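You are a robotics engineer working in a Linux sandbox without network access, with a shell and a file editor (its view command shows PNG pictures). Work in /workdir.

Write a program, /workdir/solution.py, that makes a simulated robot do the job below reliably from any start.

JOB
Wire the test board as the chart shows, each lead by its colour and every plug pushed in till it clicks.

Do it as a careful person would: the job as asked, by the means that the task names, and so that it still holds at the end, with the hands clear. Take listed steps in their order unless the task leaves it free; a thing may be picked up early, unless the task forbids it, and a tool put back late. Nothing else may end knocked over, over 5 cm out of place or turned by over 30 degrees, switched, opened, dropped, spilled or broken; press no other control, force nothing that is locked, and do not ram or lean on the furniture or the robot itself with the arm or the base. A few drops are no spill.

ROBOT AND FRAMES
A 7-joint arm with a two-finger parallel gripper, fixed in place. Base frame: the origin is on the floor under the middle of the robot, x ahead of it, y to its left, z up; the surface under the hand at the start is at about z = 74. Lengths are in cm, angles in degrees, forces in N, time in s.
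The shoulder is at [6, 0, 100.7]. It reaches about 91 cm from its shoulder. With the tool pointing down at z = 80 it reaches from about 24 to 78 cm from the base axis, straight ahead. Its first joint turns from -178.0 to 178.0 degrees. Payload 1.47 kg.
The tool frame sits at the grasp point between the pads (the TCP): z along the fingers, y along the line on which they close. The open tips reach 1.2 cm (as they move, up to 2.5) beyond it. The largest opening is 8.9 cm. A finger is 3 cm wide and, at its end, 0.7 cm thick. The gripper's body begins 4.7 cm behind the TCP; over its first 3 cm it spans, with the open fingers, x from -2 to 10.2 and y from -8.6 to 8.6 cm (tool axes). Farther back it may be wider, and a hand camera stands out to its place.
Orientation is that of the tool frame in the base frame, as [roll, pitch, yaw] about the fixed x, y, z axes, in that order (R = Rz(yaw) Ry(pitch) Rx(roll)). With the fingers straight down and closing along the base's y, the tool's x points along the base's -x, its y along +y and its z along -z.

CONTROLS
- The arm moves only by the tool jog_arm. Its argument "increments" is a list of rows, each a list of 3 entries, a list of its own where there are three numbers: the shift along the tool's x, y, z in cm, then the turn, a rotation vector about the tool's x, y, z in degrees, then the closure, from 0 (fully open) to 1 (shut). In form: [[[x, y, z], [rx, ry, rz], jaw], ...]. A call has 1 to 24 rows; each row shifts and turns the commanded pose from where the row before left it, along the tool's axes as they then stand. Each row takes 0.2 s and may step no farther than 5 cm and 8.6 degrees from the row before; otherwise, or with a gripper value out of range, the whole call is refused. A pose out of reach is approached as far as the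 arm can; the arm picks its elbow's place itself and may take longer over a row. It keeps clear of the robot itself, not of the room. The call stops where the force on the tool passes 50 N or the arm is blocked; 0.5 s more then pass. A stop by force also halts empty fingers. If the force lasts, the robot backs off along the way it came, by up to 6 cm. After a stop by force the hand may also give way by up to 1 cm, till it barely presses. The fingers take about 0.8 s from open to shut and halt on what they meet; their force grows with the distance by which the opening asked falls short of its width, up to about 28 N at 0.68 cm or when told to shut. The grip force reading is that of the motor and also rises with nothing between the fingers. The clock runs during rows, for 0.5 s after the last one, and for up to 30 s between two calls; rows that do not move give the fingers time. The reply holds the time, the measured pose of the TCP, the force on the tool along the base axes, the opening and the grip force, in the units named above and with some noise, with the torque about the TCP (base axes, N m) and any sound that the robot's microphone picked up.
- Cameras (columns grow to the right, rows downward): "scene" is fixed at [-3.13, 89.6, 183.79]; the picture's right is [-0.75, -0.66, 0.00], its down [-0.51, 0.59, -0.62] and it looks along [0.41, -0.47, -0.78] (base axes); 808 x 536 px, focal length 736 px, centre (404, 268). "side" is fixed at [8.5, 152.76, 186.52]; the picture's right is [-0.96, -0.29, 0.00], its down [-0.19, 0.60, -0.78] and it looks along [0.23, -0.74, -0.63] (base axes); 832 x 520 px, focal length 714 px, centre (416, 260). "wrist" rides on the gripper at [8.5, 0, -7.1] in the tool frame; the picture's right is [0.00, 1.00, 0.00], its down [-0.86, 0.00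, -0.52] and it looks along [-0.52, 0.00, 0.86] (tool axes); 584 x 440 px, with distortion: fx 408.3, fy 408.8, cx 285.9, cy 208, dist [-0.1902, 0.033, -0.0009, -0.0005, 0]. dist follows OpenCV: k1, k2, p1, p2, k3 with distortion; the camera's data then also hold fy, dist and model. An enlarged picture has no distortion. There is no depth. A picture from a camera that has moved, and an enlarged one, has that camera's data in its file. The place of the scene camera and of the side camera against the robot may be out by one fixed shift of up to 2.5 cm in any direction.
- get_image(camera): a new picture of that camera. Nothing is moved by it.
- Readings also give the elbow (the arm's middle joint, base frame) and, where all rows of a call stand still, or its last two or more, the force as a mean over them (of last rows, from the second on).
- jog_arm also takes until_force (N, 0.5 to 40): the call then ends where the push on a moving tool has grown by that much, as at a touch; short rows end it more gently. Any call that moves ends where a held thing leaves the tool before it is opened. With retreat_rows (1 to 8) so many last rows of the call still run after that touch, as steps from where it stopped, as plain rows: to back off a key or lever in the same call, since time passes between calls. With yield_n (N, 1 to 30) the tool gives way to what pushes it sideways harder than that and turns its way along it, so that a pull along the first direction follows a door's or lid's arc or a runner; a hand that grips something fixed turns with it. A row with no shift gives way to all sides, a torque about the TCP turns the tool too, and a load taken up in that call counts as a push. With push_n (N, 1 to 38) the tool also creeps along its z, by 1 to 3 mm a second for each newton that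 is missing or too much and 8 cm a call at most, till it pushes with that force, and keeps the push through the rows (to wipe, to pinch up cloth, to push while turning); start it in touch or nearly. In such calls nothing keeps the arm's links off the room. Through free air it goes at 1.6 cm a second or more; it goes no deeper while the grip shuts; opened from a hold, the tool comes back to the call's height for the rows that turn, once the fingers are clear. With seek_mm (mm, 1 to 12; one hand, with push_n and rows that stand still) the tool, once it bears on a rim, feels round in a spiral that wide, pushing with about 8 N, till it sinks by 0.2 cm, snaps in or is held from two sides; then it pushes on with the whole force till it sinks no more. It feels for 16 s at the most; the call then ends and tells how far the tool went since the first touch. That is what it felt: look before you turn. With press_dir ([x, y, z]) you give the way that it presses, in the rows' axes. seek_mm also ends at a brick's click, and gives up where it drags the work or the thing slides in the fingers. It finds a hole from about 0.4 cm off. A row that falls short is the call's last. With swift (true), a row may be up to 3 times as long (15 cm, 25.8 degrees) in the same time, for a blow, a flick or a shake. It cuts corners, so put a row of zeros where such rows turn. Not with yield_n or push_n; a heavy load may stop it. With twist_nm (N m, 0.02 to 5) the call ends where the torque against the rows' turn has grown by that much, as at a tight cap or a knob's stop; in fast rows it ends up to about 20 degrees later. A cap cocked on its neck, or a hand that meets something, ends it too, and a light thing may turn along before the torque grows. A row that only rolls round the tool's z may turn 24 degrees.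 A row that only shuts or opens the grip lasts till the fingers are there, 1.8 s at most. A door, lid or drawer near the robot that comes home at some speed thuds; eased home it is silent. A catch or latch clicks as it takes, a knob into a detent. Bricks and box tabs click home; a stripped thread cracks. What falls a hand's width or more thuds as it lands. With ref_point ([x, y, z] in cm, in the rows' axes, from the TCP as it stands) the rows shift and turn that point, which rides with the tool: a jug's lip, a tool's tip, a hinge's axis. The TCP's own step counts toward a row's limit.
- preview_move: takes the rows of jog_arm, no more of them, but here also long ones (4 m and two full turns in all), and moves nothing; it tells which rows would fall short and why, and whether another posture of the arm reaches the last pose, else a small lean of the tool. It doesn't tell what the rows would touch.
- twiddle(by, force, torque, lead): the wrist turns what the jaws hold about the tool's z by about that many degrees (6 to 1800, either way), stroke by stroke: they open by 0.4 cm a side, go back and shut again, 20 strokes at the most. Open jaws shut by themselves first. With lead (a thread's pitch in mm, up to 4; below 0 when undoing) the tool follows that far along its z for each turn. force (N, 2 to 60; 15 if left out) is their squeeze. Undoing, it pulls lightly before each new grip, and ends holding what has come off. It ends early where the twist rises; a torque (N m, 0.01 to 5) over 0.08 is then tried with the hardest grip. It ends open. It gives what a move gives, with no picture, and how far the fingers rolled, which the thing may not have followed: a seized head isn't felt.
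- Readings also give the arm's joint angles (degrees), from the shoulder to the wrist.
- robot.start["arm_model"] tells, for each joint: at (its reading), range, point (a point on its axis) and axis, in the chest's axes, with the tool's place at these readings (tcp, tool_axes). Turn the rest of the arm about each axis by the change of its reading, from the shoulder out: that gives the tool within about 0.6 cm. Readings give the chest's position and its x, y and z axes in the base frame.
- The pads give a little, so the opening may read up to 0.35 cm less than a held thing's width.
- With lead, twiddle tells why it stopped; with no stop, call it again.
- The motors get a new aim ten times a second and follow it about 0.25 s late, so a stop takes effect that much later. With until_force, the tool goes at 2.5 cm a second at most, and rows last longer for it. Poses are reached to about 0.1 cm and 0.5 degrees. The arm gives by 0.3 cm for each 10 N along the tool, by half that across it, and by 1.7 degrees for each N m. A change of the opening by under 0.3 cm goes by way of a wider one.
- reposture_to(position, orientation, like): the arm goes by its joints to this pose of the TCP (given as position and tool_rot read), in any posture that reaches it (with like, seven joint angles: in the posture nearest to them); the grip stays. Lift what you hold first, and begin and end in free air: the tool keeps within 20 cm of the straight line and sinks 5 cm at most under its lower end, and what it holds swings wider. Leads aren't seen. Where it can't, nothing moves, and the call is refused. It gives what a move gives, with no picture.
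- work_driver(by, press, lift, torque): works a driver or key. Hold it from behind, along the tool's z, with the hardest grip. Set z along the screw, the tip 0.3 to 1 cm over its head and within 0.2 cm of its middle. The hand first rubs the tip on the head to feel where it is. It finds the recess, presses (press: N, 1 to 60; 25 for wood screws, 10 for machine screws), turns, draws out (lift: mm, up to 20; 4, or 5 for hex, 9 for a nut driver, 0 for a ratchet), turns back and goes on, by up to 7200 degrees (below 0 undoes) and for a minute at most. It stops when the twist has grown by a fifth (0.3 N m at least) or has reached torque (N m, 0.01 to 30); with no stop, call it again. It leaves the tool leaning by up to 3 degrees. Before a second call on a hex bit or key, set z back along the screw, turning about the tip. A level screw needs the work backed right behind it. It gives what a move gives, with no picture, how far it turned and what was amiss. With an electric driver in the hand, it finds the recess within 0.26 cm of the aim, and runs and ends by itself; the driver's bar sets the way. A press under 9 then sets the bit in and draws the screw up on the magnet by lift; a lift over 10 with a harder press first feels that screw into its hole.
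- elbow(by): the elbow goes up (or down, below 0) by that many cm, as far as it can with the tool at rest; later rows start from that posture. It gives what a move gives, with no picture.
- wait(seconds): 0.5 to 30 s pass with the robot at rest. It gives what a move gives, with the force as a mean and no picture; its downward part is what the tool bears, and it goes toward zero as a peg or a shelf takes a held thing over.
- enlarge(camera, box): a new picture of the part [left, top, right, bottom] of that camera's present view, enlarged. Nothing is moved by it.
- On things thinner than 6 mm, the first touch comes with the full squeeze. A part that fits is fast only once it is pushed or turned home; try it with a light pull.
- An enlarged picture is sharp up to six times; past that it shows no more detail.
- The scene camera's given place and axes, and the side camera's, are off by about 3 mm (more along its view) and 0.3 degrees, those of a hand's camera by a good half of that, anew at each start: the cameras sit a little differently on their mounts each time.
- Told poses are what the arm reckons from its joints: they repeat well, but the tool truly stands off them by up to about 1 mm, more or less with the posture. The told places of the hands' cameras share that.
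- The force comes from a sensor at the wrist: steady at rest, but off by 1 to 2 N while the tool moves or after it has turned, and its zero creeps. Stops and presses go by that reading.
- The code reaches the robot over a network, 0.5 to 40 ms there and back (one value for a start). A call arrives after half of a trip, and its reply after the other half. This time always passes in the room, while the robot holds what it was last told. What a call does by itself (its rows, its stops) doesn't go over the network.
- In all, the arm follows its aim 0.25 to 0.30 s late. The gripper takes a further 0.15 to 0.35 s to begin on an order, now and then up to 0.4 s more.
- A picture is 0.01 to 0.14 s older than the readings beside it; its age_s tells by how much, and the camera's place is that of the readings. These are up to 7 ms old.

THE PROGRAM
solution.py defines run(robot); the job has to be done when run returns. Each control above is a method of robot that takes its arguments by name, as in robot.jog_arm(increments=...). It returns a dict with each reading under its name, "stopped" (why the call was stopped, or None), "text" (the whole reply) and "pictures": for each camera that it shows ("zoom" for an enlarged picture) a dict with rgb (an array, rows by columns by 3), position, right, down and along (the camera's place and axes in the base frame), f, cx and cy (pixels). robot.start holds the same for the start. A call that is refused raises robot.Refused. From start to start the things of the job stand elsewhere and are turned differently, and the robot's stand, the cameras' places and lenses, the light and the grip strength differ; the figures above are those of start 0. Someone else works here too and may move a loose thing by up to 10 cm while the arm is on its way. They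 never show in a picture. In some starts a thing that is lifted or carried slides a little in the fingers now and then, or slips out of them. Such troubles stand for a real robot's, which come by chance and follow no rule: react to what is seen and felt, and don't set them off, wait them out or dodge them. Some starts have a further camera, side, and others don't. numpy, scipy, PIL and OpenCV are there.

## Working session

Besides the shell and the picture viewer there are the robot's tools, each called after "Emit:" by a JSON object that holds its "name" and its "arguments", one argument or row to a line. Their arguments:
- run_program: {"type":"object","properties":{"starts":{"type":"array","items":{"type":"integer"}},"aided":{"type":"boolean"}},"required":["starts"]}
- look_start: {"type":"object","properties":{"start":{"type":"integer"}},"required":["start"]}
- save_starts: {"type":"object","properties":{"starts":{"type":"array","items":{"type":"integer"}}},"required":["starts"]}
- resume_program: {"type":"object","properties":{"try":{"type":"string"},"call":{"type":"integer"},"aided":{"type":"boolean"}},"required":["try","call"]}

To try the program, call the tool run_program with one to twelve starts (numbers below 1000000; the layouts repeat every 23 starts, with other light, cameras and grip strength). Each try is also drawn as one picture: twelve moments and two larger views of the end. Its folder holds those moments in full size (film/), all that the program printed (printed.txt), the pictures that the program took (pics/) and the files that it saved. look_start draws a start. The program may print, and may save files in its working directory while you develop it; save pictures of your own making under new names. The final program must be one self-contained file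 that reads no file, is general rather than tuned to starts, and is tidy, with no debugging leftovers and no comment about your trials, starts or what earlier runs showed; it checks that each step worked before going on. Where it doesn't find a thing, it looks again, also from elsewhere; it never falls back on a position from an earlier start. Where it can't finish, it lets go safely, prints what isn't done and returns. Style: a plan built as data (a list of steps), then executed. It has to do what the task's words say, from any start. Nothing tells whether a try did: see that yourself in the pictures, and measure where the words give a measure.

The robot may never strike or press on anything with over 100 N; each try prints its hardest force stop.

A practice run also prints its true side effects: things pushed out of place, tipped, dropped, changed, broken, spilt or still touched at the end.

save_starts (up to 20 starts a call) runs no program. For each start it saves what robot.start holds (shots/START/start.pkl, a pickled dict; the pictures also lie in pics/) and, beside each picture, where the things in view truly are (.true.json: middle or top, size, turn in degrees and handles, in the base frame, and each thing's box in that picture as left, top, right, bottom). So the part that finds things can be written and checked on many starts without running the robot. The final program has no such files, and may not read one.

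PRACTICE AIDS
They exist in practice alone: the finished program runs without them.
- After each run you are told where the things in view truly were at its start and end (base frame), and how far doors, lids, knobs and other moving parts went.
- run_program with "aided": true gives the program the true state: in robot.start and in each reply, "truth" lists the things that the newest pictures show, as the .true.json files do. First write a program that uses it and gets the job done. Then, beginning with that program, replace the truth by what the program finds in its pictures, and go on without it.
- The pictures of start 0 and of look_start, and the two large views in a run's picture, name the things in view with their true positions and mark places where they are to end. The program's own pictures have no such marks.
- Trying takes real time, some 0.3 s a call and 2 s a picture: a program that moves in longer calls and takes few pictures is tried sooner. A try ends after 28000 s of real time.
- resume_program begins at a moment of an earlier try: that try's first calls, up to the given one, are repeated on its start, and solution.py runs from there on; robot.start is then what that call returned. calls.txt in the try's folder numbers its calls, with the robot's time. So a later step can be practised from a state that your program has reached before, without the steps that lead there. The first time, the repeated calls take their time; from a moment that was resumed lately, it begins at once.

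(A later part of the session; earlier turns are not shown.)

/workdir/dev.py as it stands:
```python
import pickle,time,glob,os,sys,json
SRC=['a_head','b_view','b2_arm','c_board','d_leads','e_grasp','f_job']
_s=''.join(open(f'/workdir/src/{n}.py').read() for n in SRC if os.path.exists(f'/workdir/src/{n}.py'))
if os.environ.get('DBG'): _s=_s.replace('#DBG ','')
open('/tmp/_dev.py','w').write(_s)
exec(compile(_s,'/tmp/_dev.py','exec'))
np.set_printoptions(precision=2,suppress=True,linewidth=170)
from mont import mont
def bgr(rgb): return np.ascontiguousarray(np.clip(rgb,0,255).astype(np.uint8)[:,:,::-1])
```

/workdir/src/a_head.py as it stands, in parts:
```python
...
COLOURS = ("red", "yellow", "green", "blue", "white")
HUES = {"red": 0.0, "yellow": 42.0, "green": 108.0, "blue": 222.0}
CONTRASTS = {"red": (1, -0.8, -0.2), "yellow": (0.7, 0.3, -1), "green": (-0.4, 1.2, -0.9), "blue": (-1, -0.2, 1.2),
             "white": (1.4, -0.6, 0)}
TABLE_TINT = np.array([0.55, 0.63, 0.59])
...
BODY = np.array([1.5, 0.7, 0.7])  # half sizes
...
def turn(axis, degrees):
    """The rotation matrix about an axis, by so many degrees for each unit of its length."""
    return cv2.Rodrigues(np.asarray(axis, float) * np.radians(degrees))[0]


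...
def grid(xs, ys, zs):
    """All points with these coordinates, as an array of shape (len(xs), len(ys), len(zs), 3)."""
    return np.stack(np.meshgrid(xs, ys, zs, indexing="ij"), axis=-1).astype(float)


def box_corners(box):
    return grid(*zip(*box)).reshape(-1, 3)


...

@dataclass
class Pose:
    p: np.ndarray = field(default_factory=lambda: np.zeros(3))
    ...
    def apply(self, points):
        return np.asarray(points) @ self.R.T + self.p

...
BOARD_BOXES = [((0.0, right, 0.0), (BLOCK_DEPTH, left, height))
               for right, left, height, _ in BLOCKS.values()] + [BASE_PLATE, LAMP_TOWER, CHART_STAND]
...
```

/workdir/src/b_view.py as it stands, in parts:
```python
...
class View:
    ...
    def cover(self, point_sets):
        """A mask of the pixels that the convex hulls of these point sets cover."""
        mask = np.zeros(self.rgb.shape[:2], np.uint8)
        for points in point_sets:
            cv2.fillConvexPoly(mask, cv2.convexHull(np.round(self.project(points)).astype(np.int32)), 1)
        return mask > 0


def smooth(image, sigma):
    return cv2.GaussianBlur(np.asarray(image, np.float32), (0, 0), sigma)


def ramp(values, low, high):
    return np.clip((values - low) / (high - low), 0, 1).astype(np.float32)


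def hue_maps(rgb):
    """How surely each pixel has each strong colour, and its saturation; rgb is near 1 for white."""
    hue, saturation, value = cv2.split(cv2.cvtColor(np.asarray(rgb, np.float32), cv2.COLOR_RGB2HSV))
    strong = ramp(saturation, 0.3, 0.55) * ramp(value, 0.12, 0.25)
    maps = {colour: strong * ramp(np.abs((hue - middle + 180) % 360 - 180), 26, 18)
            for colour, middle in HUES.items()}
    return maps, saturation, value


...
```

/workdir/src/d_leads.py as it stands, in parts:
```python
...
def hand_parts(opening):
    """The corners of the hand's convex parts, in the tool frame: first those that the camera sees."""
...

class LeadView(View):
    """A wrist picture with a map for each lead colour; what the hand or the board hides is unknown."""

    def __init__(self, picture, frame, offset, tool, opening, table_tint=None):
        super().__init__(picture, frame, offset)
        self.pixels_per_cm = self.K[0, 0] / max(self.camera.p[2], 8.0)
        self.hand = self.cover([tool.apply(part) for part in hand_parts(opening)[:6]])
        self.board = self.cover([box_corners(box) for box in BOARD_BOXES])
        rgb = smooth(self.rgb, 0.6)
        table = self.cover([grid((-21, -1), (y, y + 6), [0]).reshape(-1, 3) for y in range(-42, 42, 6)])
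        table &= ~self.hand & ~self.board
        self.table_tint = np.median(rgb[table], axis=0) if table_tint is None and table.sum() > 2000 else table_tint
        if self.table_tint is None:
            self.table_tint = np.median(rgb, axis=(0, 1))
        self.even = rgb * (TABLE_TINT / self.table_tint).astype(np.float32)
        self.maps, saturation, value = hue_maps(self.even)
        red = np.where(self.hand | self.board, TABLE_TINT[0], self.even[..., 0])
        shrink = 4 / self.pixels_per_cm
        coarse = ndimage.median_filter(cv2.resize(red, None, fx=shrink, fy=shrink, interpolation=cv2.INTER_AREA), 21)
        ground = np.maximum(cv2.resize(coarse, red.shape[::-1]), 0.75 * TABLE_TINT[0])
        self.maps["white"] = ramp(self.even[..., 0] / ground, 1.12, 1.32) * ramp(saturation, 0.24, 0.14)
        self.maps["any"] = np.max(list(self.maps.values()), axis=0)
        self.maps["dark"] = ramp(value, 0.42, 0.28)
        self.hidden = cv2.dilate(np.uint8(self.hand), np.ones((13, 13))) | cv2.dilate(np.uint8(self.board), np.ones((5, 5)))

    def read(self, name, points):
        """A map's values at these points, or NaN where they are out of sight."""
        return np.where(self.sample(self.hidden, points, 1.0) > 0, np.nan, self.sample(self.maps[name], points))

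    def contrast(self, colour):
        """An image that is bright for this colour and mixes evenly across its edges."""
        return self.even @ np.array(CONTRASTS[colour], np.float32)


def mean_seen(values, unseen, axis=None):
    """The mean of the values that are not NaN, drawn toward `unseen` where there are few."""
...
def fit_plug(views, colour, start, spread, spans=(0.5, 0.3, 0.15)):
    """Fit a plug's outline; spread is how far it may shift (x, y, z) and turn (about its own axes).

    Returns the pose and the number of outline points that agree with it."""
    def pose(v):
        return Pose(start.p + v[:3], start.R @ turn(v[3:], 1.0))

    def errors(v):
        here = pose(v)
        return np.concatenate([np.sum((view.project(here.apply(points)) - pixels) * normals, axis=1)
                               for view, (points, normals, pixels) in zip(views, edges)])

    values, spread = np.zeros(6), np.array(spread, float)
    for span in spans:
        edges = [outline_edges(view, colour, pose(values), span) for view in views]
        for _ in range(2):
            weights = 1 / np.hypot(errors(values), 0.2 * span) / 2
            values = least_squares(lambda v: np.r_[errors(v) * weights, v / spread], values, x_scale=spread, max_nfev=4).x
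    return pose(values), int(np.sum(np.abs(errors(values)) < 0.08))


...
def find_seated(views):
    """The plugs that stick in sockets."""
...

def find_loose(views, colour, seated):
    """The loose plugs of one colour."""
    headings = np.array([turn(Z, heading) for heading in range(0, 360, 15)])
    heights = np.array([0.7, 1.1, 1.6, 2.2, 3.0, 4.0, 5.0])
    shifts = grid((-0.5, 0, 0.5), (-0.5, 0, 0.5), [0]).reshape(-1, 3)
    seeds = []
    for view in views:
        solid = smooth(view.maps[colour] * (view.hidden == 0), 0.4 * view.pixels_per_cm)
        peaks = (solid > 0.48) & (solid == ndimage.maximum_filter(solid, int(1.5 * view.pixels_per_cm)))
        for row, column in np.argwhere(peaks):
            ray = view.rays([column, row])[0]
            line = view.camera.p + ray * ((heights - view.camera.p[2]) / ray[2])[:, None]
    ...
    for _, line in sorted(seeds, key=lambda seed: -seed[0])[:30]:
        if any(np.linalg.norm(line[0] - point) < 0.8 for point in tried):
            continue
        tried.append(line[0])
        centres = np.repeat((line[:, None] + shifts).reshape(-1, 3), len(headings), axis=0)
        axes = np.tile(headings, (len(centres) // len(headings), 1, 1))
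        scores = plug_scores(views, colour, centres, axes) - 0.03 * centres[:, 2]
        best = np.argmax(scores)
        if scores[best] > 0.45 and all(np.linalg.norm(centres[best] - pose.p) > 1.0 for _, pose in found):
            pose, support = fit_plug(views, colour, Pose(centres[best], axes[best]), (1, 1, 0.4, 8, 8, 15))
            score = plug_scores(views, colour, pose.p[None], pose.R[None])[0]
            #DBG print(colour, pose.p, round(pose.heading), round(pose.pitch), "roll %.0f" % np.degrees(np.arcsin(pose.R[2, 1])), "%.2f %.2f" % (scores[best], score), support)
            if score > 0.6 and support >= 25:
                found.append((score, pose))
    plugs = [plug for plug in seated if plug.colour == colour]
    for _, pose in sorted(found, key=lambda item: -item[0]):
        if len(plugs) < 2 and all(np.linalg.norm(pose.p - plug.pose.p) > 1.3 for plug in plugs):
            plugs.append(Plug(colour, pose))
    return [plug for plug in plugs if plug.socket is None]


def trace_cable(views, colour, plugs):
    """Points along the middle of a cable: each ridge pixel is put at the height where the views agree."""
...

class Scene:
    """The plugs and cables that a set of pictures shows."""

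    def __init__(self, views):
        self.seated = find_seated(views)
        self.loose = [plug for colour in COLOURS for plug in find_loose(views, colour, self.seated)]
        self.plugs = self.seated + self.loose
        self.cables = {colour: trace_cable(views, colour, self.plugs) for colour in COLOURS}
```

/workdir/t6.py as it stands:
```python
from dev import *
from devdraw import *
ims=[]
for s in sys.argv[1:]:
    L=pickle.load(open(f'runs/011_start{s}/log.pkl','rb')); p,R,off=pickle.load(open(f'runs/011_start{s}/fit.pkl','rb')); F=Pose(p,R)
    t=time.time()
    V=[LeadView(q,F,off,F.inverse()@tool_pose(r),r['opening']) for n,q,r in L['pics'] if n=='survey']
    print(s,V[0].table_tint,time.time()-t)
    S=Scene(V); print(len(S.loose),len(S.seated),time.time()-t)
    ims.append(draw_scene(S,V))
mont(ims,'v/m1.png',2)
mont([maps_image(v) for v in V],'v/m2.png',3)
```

View /workdir/v/m1.png

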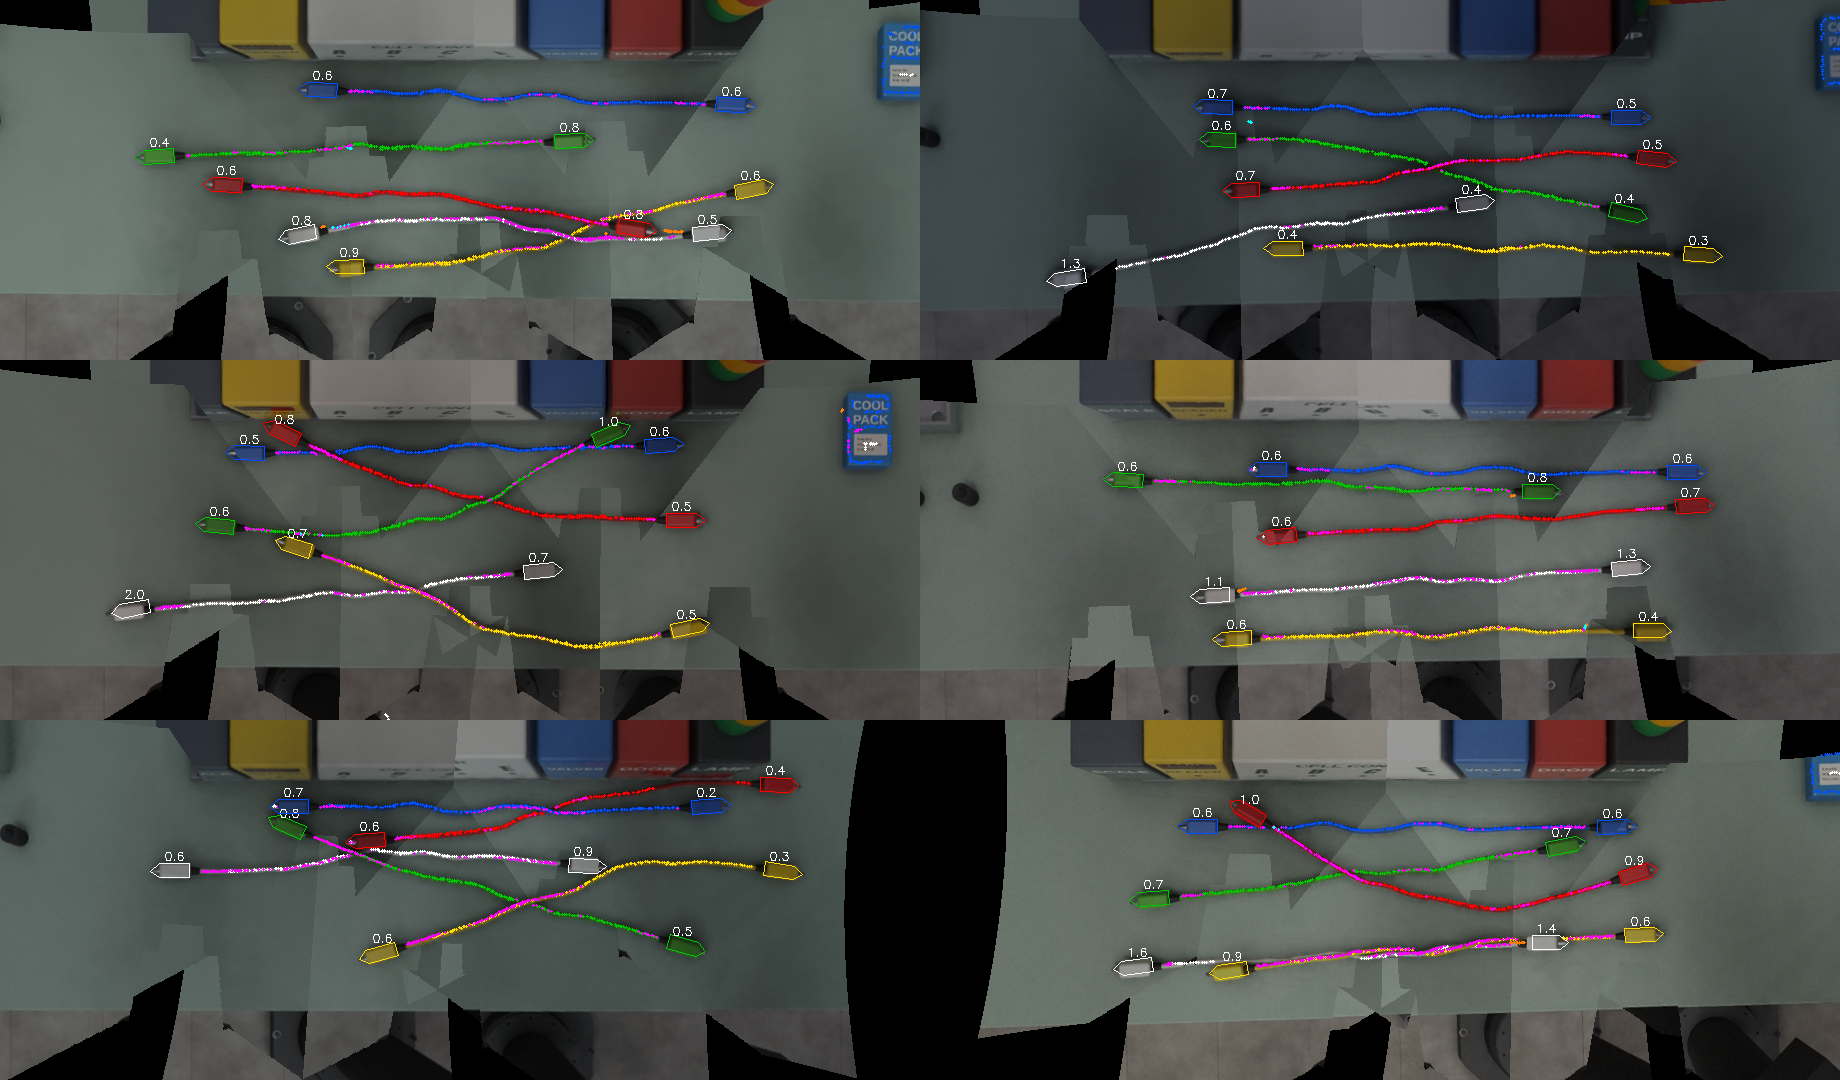

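View /workdir/v/m2.png

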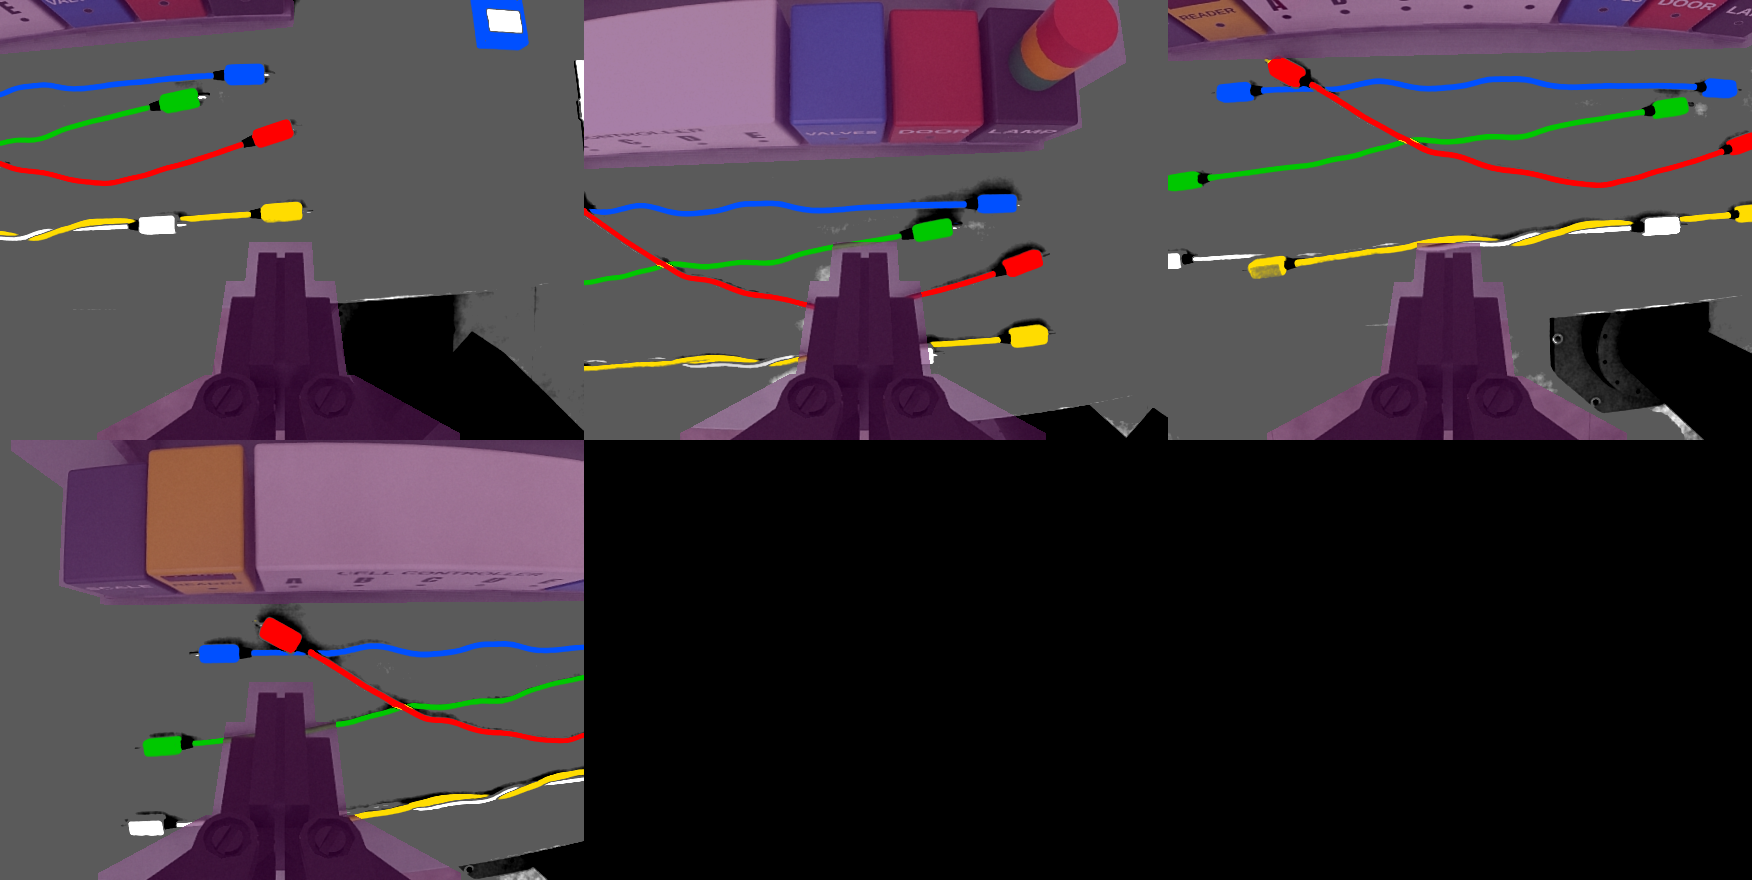

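```bash
cd /workdir; python3 - <<'EOF'
s=open('/workdir/src/d_leads.py').read()
a=s.index('class LeadView'); b=s.index('    def read(')
s=s[:a]+'''class LeadView(View):
    """A wrist picture with a map for each lead colour; what the hand or the board hides is unknown."""

    def __init__(self, picture, frame, offset, tool, opening, holding=False):
        super().__init__(picture, frame, offset)
        self.pixels_per_cm = self.K[0, 0] / max(self.camera.p[2], 8.0)
        self.hand = self.cover([tool.apply(part) for part in hand_parts(opening)[:6]])
        board = self.cover([box_corners(box) for box in BOARD_BOXES])
        self.hidden = cv2.dilate(np.uint8(board), np.ones((5, 5))) | cv2.dilate(np.uint8(self.hand), np.ones((9, 9)))
        rgb = smooth(self.rgb, 0.6)
        table = self.cover([grid((x, x + 4), (y, y + 6), [0]).reshape(-1, 3)
                            for x in range(-21, -1, 4) for y in range(-42, 42, 6)]) & (self.hidden == 0)
        tint = np.median(rgb[table if table.sum() > 2000 else ~self.hand], axis=0)
        self.even = rgb * (TABLE_TINT / np.maximum(tint, 1)).astype(np.float32)
        self.maps, saturation, value = hue_maps(self.even)
        pale = smooth(self.contrast("white"), 0.7)
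        ground = self.blurred(np.where(self.hidden, 0, pale), lambda small: ndimage.median_filter(small, 21))
        self.maps["white"] = ramp(pale - np.maximum(ground, 0), 0.08, 0.2) * ramp(saturation, 0.24, 0.14)
        self.maps["dark"] = ramp(value, 0.42, 0.28)
        bulk = np.max([self.blurred(np.maximum(self.maps[colour], self.maps["white"]) * (self.hidden == 0),
                                    lambda small: ndimage.maximum_filter(smooth(small, 4.8), 15)) for colour in HUES], axis=0)
        self.maps["any"] = np.max([self.maps[colour] for colour in COLOURS], axis=0)
        self.bulky = (bulk > 0.75) & (self.maps["any"] > 0.2)
        if holding:
            self.hidden[:] = 0
        else:
            self.hidden |= self.bulky

    def blurred(self, image, action):
        """The image with a wide filter run over a copy that has four pixels to the centimetre."""
        shrink = 4 / self.pixels_per_cm
        small = cv2.resize(image.astype(np.float32), None, fx=shrink, fy=shrink, interpolation=cv2.INTER_AREA)
        return cv2.resize(action(small), image.shape[::-1])

'''+s[b:]
s=s.replace('''    """Fit a plug's outline; spread is how far it may shift (x, y, z) and turn (about its own axes).
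''','''    """Fit a plug's outline; spread is how far it may shift along its own axes and turn about them.
''').replace("return Pose(start.p + v[:3], start.R @ turn(v[3:], 1.0))","return start @ Pose(v[:3], turn(v[3:], 1.0))")
s=s.replace("weights = 1 / np.hypot(errors(values), 0.2 * span) / 2","weights = 0.35 / np.hypot(errors(values), 0.2 * span)")
s=s.replace('''            pose, support = fit_plug(views, colour, Pose(centres[best], axes[best]), (1, 1, 0.4, 8, 8, 15))
''','''            pose, support = fit_lying(views, colour, Pose(centres[best], axes[best]))
''')
s=s.replace('''@dataclass
class Plug:''','''def fit_lying(views, colour, start):
    """Fit a loose plug: flat on the table, unless the pictures clearly show it raised or tilted."""
    raised, support = fit_plug(views, colour, start, (1, 1, 0.5, 8, 6, 15))
    flat, flat_support = fit_plug(views, colour, Pose(np.r_[raised.p[:2], BODY[2]], turn(Z, raised.heading)),
                                  (1, 1, 0.02, 0.5, 0.5, 15), (0.3, 0.15))
    if raised.p[2] < BODY[2] + 0.1 or support < 1.15 * flat_support + 3:
        return flat, flat_support
    return raised, support


@dataclass
class Plug:''')
s=s.replace("scores[best] > 0.45 and","scores[best] > 0.55 and")
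s=s.replace("    headings = np.array([turn(Z, heading) for heading in range(0, 360, 15)])\n","    plugs = [plug for plug in seated if plug.colour == colour]\n    if len(plugs) > 1:\n        return []\n    headings = np.array([turn(Z, heading) for heading in range(0, 360, 15)])\n")
s=s.replace("                found.append((score, pose))\n    plugs = [plug for plug in seated if plug.colour == colour]\n","                found.append((score, pose))\n")
s+='''        self.clutter = np.zeros((0, 3))
        for view in views:
            pixels = 5 * np.argwhere(view.bulky[::5, ::5])[:, ::-1]
            if len(pixels):
                rays = view.rays(pixels)
                self.clutter = np.r_[self.clutter, view.camera.p + rays * (1.5 - view.camera.p[2]) / rays[:, 2:]]
'''
open('/workdir/src/d_leads.py','w').write(s)
s=open('/workdir/src/a_head.py').read()
s=s.replace('"white": (1.4, -0.6, 0)','"white": (2.6, -2.2, 0)')
open('/workdir/src/a_head.py','w').write(s)
s=open('/workdir/src/b_view.py').read()
s=s.replace('ramp(saturation, 0.3, 0.55)','ramp(saturation, 0.25, 0.48)')
open('/workdir/src/b_view.py','w').write(s)
EOF
sed -i 's/V\[0\].table_tint,//' t6.py; DBG=1 python3 t6.py 1 17 9 2 15 21
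```

```text
1 1.2064018249511719
red [-16.83 -17.33   0.7 ] -98 0 roll 0 1.20 1.33 76
red [-12.49  23.3    0.7 ] 88 0 roll 0 1.32 1.39 114
red [-16.05 -13.1    0.7 ] 101 0 roll 0 0.65 0.40 21
yellow [-20.73  11.01   0.7 ] 94 0 roll 0 1.30 1.39 90
yellow [-12.92 -29.01   0.7 ] -79 0 roll -0 1.35 1.38 109
yellow [-14.2 -25.2   0.7] 101 0 roll 0 0.64 0.36 56
yellow [-15.15 -15.27   0.7 ] -77 0 roll -0 0.56 0.25 31
green [ -8.08 -10.94   0.7 ] -88 0 roll 0 1.38 1.38 132
green [-9.66 30.01  0.7 ] 94 0 roll -0 1.32 1.38 91
blue [-3.01 13.8   0.7 ] 88 0 roll -0 1.38 1.40 111
blue [ -4.55 -27.12   0.7 ] -92 0 roll 0 1.37 1.39 117
blue [  2.56 -43.34   0.7 ] 90 0 roll 0 0.91 0.66 25
blue [-2.64  9.61  0.71] -92 0 roll -0 0.67 0.40 63
blue [ -3.85 -23.03   0.7 ] 88 0 roll -0 0.64 0.41 60
white [-17.24 -24.75   0.69] -84 0 roll -0 1.17 1.30 92
white [-17.39  15.92   0.7 ] 100 0 roll 0 1.25 1.32 78
white [-24.78 -34.23   0.7 ] -90 0 roll -0 0.87 0.76 16
white [-27.01  29.38   0.7 ] 135 0 roll 0 0.81 0.83 0
white [-24.11  28.47   0.7 ] 94 0 roll 0 0.66 0.56 12
white [ 3.88 50.92  0.7 ] -119 0 roll 0 0.56 0.57 4
white [-24.14  29.06   0.7 ] 94 0 roll 0 0.60 0.38 18
10 0 11.368494272232056
17 1.3552923202514648
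red [-12.97  13.42   0.7 ] 92 0 roll 0 1.36 1.39 101
red [ -9.86 -27.21   0.7 ] -97 0 roll 0 1.25 1.38 93
red [-11.11  -0.93   0.7 ] -69 0 roll -0 0.57 0.38 49
yellow [-18.79   9.19   0.69] 92 0 roll 0 1.36 1.40 99
yellow [-19.36 -31.81   0.7 ] -94 0 roll -0 1.32 1.35 64
yellow [-15.88  52.76   0.7 ] -105 0 roll 0 0.95 0.76 11
yellow [-19.17   4.92   0.7 ] -87 0 roll -0 0.57 0.30 43
yellow [-19.86 -27.91   0.7 ] 87 0 roll -0 0.68 0.19 22
green [-15.25 -24.5    0.69] -101 0 roll -0 1.31 1.36 46
green [-7.96 15.84  0.7 ] 90 0 roll -0 1.36 1.38 80
blue [-4.74 16.23  0.7 ] 88 0 roll -0 1.37 1.39 121
blue [ -5.74 -24.65   0.7 ] -91 0 roll 0 1.37 1.39 110
blue [  3.49 -45.04   0.7 ] 92 0 roll 0 0.82 0.74 27
blue [ -5.08 -20.58   0.7 ] 89 0 roll 0 0.63 0.44 60
blue [-4.26 12.12  0.7 ] -92 0 roll 0 0.66 0.43 66
white [-14.3   -9.1    0.69] -82 0 roll 0 1.17 1.37 103
white [-25.52  34.08   0.7 ] 91 0 roll -0 0.87 0.79 18
white [-21.84  31.     0.7 ] 84 0 roll 0 0.78 1.05 22
white [-25.94   8.37   0.7 ] -25 0 roll 0 0.55 0.37 3
white [-24.18 -31.47   0.7 ] -88 0 roll 0 0.70 0.71 3
9 0 13.100029468536377
9 1.0134236812591553
red [-10.01 -22.12   0.69] -91 0 roll 0 1.35 1.38 130
red [-1.33 17.52  0.7 ] 64 0 roll 0 1.25 1.30 64
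yellow [-12.74  16.24   0.7 ] 72 0 roll -0 1.36 1.38 96
yellow [-20.77 -22.64   0.7 ] -77 0 roll -0 1.31 1.29 45
yellow [-17.14   5.83   0.91] 70 -1 roll -4 0.61 0.14 73
yellow [-13.53  12.14   0.7 ] -109 0 roll -0 0.69 0.45 43
green [ -1.51 -14.75   0.71] -67 0 roll -0 1.18 1.26 70
green [-10.59  24.03   0.7 ] 83 0 roll -0 1.24 1.39 101
blue [ -2.52 -19.93   0.7 ] -88 0 roll 0 1.36 1.33 96
blue [-3.34 21.03  0.69] 90 0 roll -0 1.35 1.40 112
blue [ -0.97 -38.96   0.7 ] -179 0 roll 0 0.72 0.76 20
blue [  0.82 -39.01   0.7 ] -2 0 roll -0 0.84 0.89 43
blue [ -3.3  -38.96   0.7 ] -180 0 roll 0 0.91 0.92 27
blue [ -2.13 -15.81   0.7 ] 93 0 roll -0 0.82 0.59 58
blue [-2.74 16.91  0.7 ] -89 0 roll 0 0.75 0.58 51
white [-15.08  -7.88   0.69] -85 0 roll 0 1.14 1.32 117
white [-19.09  32.92   0.7 ] 100 0 roll 0 1.17 1.21 46
white [ -7.07 -48.98   0.7 ] -1 0 roll -0 0.71 0.46 24
white [-13.94 -49.76   0.7 ] 87 0 roll 0 0.66 0.59 25
white [-25.71 -32.42   0.7 ] -90 0 roll -0 0.82 0.80 12
white [-26.16  31.44   0.7 ] 0 0 roll -0 0.86 0.74 8
white [ -2.32 -40.76   0.7 ] 178 0 roll 0 0.84 0.04 14
10 0 15.416166305541992
2 0.898038387298584
red [-6.03  9.02  0.7 ] 95 0 roll -0 1.30 1.38 195
red [ -0.51 -31.4    0.7 ] -91 0 roll 0 1.29 1.31 38
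yellow [-17.28   7.79   0.69] 107 0 roll 0 1.36 1.38 136
yellow [-13.38  51.32   0.7 ] -104 0 roll 0 0.86 0.61 9
yellow [ -9.03 -31.72   0.7 ] -99 0 roll -0 1.17 1.29 38
yellow [ -8.97 -27.45   0.7 ] 83 0 roll 0 0.65 0.30 22
yellow [ -9.78 -12.48   0.7 ] -61 0 roll -0 0.58 0.35 19
green [-4.74 17.03  0.7 ] 68 0 roll -0 1.21 1.36 137
green [-16.55 -22.3    0.7 ] -106 0 roll 0 1.33 1.36 60
blue [-2.65 16.66  0.7 ] 91 0 roll -0 1.37 1.40 130
blue [ -2.69 -24.56   0.7 ] -86 0 roll 0 1.28 1.30 67
blue [-2.11 12.55  0.7 ] -91 0 roll -0 0.65 0.45 62
blue [ -2.33 -20.19   0.7 ] 92 0 roll -0 0.65 0.48 40
white [-9.07 28.51  0.7 ] 90 0 roll 0 1.35 1.32 85
white [ -8.53 -12.3    0.7 ] -93 0 roll 0 1.25 1.31 56
white [-23.75  36.86   0.7 ] 89 0 roll 0 0.87 0.63 17
white [-23.18 -27.05   1.67] -90 0 roll 0 0.87 0.76 17
white [-24.62   8.44   0.7 ] 2 0 roll -0 0.61 0.52 9
white [-33.42   9.99   0.7 ] 93 0 roll -0 0.66 0.49 13
10 0 12.516441583633423
15 1.0686168670654297
red [ -9.48 -25.43   0.7 ] -74 0 roll -0 1.35 1.36 124
red [-3.37 13.01  1.02] 60 -3 roll 14 1.34 1.37 89
yellow [-15.5  -26.01   0.7 ] -87 0 roll -0 1.37 1.35 121
yellow [-17.51  -0.04   0.71] 93 0 roll -0 0.57 0.27 54
yellow [-15.74  -9.5    0.7 ] -76 0 roll -0 0.56 0.23 37
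yellow [-19.05  14.81   0.7 ] 98 0 roll -0 0.92 1.03 46
yellow [-18.98  10.67   0.7 ] -82 0 roll -0 0.72 0.29 24
green [ -6.66 -18.2    0.7 ] -80 0 roll 0 1.22 1.35 134
green [-11.86  22.6    0.7 ] 94 0 roll 0 1.27 1.33 62
blue [ -4.73 -23.25   0.7 ] -89 0 roll 0 1.37 1.39 112
blue [-4.65 17.71  0.7 ] 89 0 roll -0 1.35 1.37 92
blue [ -4.23 -19.16   1.07] 90 -3 roll 1 0.70 0.44 59
white [-18.56  24.3    0.7 ] 93 0 roll 0 1.12 1.12 39
white [-16.27 -16.68   1.29] -88 -1 roll -3 1.24 1.23 83
white [-26.32  39.12   0.7 ] -2 0 roll 0 0.82 0.75 8
white [-25.29   5.5    0.7 ] 7 0 roll 0 0.78 0.67 15
white [-27.46   5.68   0.7 ] 150 0 roll 0 0.86 0.88 0
10 0 15.445998430252075
21 1.4022490978240967
red [-11.6    9.84   0.69] 96 0 roll -0 1.35 1.39 165
red [ -8.6  -31.18   0.7 ] -87 0 roll 0 1.28 1.36 69
yellow [-21.81  14.34   0.7 ] 93 0 roll 0 1.36 1.39 100
yellow [-20.91 -26.61   0.7 ] -88 0 roll -0 1.30 1.30 31
yellow [-15.71  48.43   0.7 ] 90 0 roll 0 0.86 0.79 13
green [-6.04 25.24  0.7 ] 87 0 roll -0 1.37 1.39 127
green [ -7.15 -15.7    0.7 ] -91 0 roll 0 1.36 1.39 122
blue [-4.92 10.87  0.69] 90 0 roll -0 1.38 1.40 194
blue [ -5.28 -30.19   0.7 ] -91 0 roll -0 1.34 1.37 90
blue [-5.51  6.76  0.69] -93 0 roll 0 0.71 0.47 46
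blue [  3.61 -49.24   0.7 ] 94 0 roll 0 0.93 0.82 23
white [-14.79 -24.59   0.7 ] -86 0 roll -0 1.26 1.27 103
white [-17.53  16.28   0.7 ] 94 0 roll 0 1.18 1.25 82
white [-24.9   30.19   1.53] 92 0 roll 0 0.72 0.72 16
white [-28.52  31.73   0.7 ] 150 0 roll 0 0.87 0.89 0
white [-25.5   31.87   0.7 ] 94 0 roll 0 0.68 0.42 19
10 0 15.900524854660034
```

View /workdir/v/m2.png

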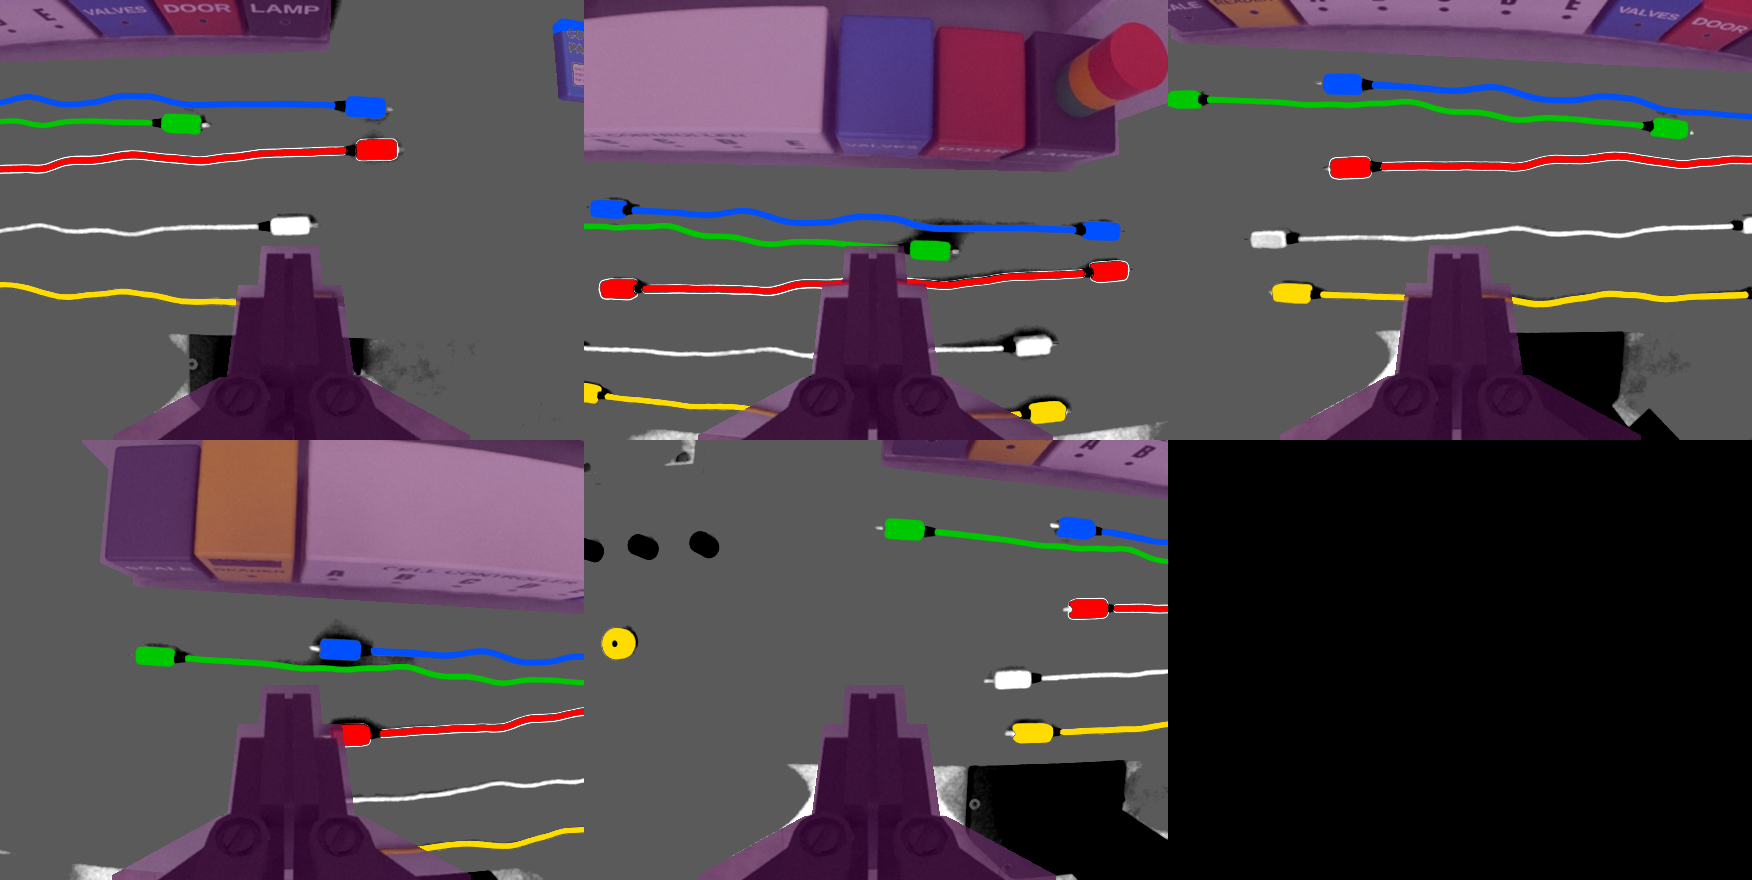

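```bash
cd /workdir; python3 - <<'EOF'
s=open('/workdir/src/d_leads.py').read()
a=s.index('        pale = smooth('); b=s.index('    def blurred(')
s=s[:a]+'''        pale = smooth(self.contrast("white"), 0.7)
        ground = self.widely(np.where(self.hidden, 1, pale), lambda small: ndimage.grey_opening(smooth(small, 0.8), 13))
        warm = cv2.dilate(np.maximum(self.maps["red"], self.maps["yellow"]), np.ones((5, 5)))
        self.maps["white"] = (ramp(pale - np.maximum(ground, 0.04), 0.08, 0.2) * ramp(saturation, 0.24, 0.14)
                              * ramp(value, 0.45, 0.6) * (1 - warm))
        self.maps["any"] = np.max(list(self.maps.values()), axis=0)
        self.maps["dark"] = ramp(value, 0.42, 0.28)
        bulk = np.max([self.widely(np.maximum(self.maps[colour], self.maps["white"]) * (self.hidden == 0),
                                   lambda small: ndimage.maximum_filter(smooth(small, 4.8), 13)) for colour in HUES], axis=0)
        self.bulky = (bulk > 0.72) & (self.maps["any"] > 0.5) & (self.hidden == 0)
        if holding:
            self.hidden[:] = 0

'''+s[b:]
s=s.replace("def blurred(","def widely(")
a=s.index('class Scene')
s=s[:a]+'''def find_clutter(views):
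    """Points on coloured things that are too bulky to belong to a lead."""
    points = [np.full((1, 3), 1e3)]
    for view in views:
        if view.bulky[::5, ::5].any():
            rays = view.rays(5 * np.argwhere(view.bulky[::5, ::5])[:, ::-1])
            points.append(view.camera.p + rays * (1.5 - view.camera.p[2]) / rays[:, 2:])
    return np.concatenate(points)


class Scene:
    """The plugs and cables that a set of pictures shows."""

    def __init__(self, views):
        self.clutter = find_clutter(views)
        clutter = cKDTree(self.clutter)
        self.seated = find_seated(views)
        self.loose = [plug for colour in COLOURS for plug in find_loose(views, colour, self.seated, clutter)]
        self.plugs = self.seated + self.loose
        traces = {colour: trace_cable(views, colour, self.plugs) for colour in COLOURS}
        self.cables = {colour: points[clutter.query(points)[0] > 1.5] for colour, points in traces.items()}
'''
s=s.replace("def find_loose(views, colour, seated):","def find_loose(views, colour, seated, clutter):")
s=s.replace("if score > 0.6 and support >= 25:","if score > (0.8 if clutter.query(pose.p)[0] > 2.5 else 1.1) and support >= 15:")
s=s.replace("if scores[best] > 0.55 and all(","if scores[best] > 0.7 and all(")
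s=s.replace("    headings = np.array([turn(Z, heading) for heading in range(0, 360, 15)])","    headings = np.array([turn(Z, heading) for heading in range(0, 360, 12)])")
open('/workdir/src/d_leads.py','w').write(s)
EOF
DBG=1 python3 t6.py 1 17 9 2 15 21 | awk '$(NF-1)>0.6 || NF<5' | grep -v '^red\|^green'
```

```text
1 1.0083529949188232
yellow [-20.73  11.02   0.7 ] 94 0 roll 0 1.35 1.39 88
yellow [-12.92 -29.     0.7 ] -79 0 roll -0 1.30 1.38 108
blue [-3.01 13.8   0.7 ] 88 0 roll -0 1.32 1.40 111
blue [ -4.55 -27.13   0.7 ] -91 0 roll 0 1.30 1.39 116
blue [ -3.28 -43.21   0.7 ] 88 0 roll -0 0.85 0.86 26
white [-17.39  15.85   0.7 ] 100 0 roll 0 1.17 1.29 81
white [ -1.65 -44.45   0.7 ] 79 0 roll 0 0.93 0.95 22
white [-17.25 -24.74   0.69] -84 0 roll -0 0.74 0.91 60
10 0 14.209798574447632
17 0.9055314064025879
yellow [-18.78   9.2    0.69] 92 0 roll 0 1.38 1.40 94
yellow [-19.36 -31.81   0.7 ] -94 0 roll -0 1.33 1.35 63
yellow [-15.92  52.78   0.7 ] -97 0 roll 0 0.96 0.85 11
blue [-4.74 16.23  0.7 ] 87 0 roll -0 1.33 1.39 121
blue [ -5.75 -24.65   0.7 ] -91 0 roll 0 1.30 1.39 109
blue [ -2.29 -45.1    0.7 ] 90 0 roll -0 0.87 0.85 26
white [-14.32  -9.01   0.69] -82 0 roll 0 1.33 1.33 87
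white [ -0.69 -46.41   0.7 ] 77 0 roll 0 0.93 0.95 20
white [-22.05  31.     0.7 ] 92 0 roll 0 1.00 0.94 16
10 0 18.116076946258545
9 0.6443932056427002
yellow [-12.74  16.24   0.7 ] 73 0 roll -0 1.36 1.38 97
yellow [-20.77 -22.64   0.7 ] -77 0 roll -0 1.33 1.28 48
blue [ -2.52 -19.94   0.7 ] -88 0 roll 0 1.21 1.33 93
blue [-3.34 21.04  0.69] 90 0 roll -0 1.28 1.40 111
blue [  0.83 -39.01   0.7 ] -1 0 roll 0 0.73 0.74 59
blue [ -4.15 -39.78   0.7 ] 89 0 roll 0 0.88 0.82 45
white [-15.09  -7.89   0.69] -86 0 roll 0 1.27 1.31 105
white [-19.12  33.01   0.7 ] 100 0 roll 0 1.35 1.28 38
white [ -3.04 -40.34   2.04] 85 2 roll 7 0.92 0.95 34
10 0 14.139686822891235
2 0.30280041694641113
yellow [-17.28   7.79   0.69] 107 0 roll 0 1.37 1.38 135
yellow [-13.89  51.29   0.7 ] -70 0 roll -0 0.89 0.71 11
yellow [ -9.02 -31.72   0.7 ] -99 0 roll -0 1.25 1.29 39
blue [-2.65 16.66  0.7 ] 91 0 roll -0 1.26 1.40 130
blue [ -2.72 -24.43   0.7 ] -87 0 roll 0 1.29 1.33 65
white [-9.07 28.52  0.7 ] 90 0 roll 0 1.20 1.32 84
white [ -8.54 -12.32   0.7 ] -94 0 roll 0 1.27 1.30 51
10 0 7.678823471069336
15 0.3768014907836914
yellow [-15.5  -26.01   0.7 ] -87 0 roll -0 1.31 1.35 121
yellow [-19.05  14.81   0.7 ] 98 0 roll -0 0.92 1.03 44
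blue [ -4.73 -23.25   0.7 ] -89 0 roll 0 1.28 1.39 113
blue [-4.65 17.7   0.7 ] 89 0 roll -0 1.24 1.37 96
blue [ -1.34 -44.12   0.7 ] 90 0 roll -0 0.86 0.80 25
blue [  2.45 -45.46   0.7 ] -89 0 roll 0 0.87 0.82 20
white [-16.29 -16.49   0.7 ] -89 0 roll 0 1.09 1.03 73
white [-18.56  24.21   0.7 ] 95 0 roll 0 1.14 0.99 39
white [-24.71   4.54   1.59] -6 0 roll 1 0.78 0.77 9
white [  0.35 -45.09   0.7 ] 90 0 roll 0 0.93 0.89 24
white [-25.5   38.03   0.7 ] 93 0 roll -0 0.75 0.61 16
10 0 8.635962009429932
21 0.4967222213745117
yellow [-21.82  14.35   0.7 ] 93 0 roll 0 1.35 1.39 101
yellow [-20.87 -26.57   0.7 ] -87 0 roll -0 1.27 1.30 40
yellow [-15.74  48.43   0.7 ] 98 0 roll 0 0.88 0.84 12
blue [-4.92 10.87  0.69] 90 0 roll -0 1.27 1.40 193
blue [ -5.29 -30.19   0.7 ] -91 0 roll -0 1.27 1.37 90
blue [ -2.23 -49.28   0.7 ] 91 0 roll -0 0.91 0.88 23
blue [  2.78 -48.37   0.7 ] -7 0 roll 0 0.73 0.63 20
white [-14.78 -24.6    0.69] -86 0 roll -0 1.19 1.20 90
white [-17.54  16.36   0.7 ] 94 0 roll 0 1.26 1.28 84
white [ -0.56 -50.96   0.7 ] 87 0 roll 0 0.96 0.92 11
white [-25.39  29.93   0.7 ] 92 0 roll 0 0.78 0.78 14
10 0 8.428452968597412
```

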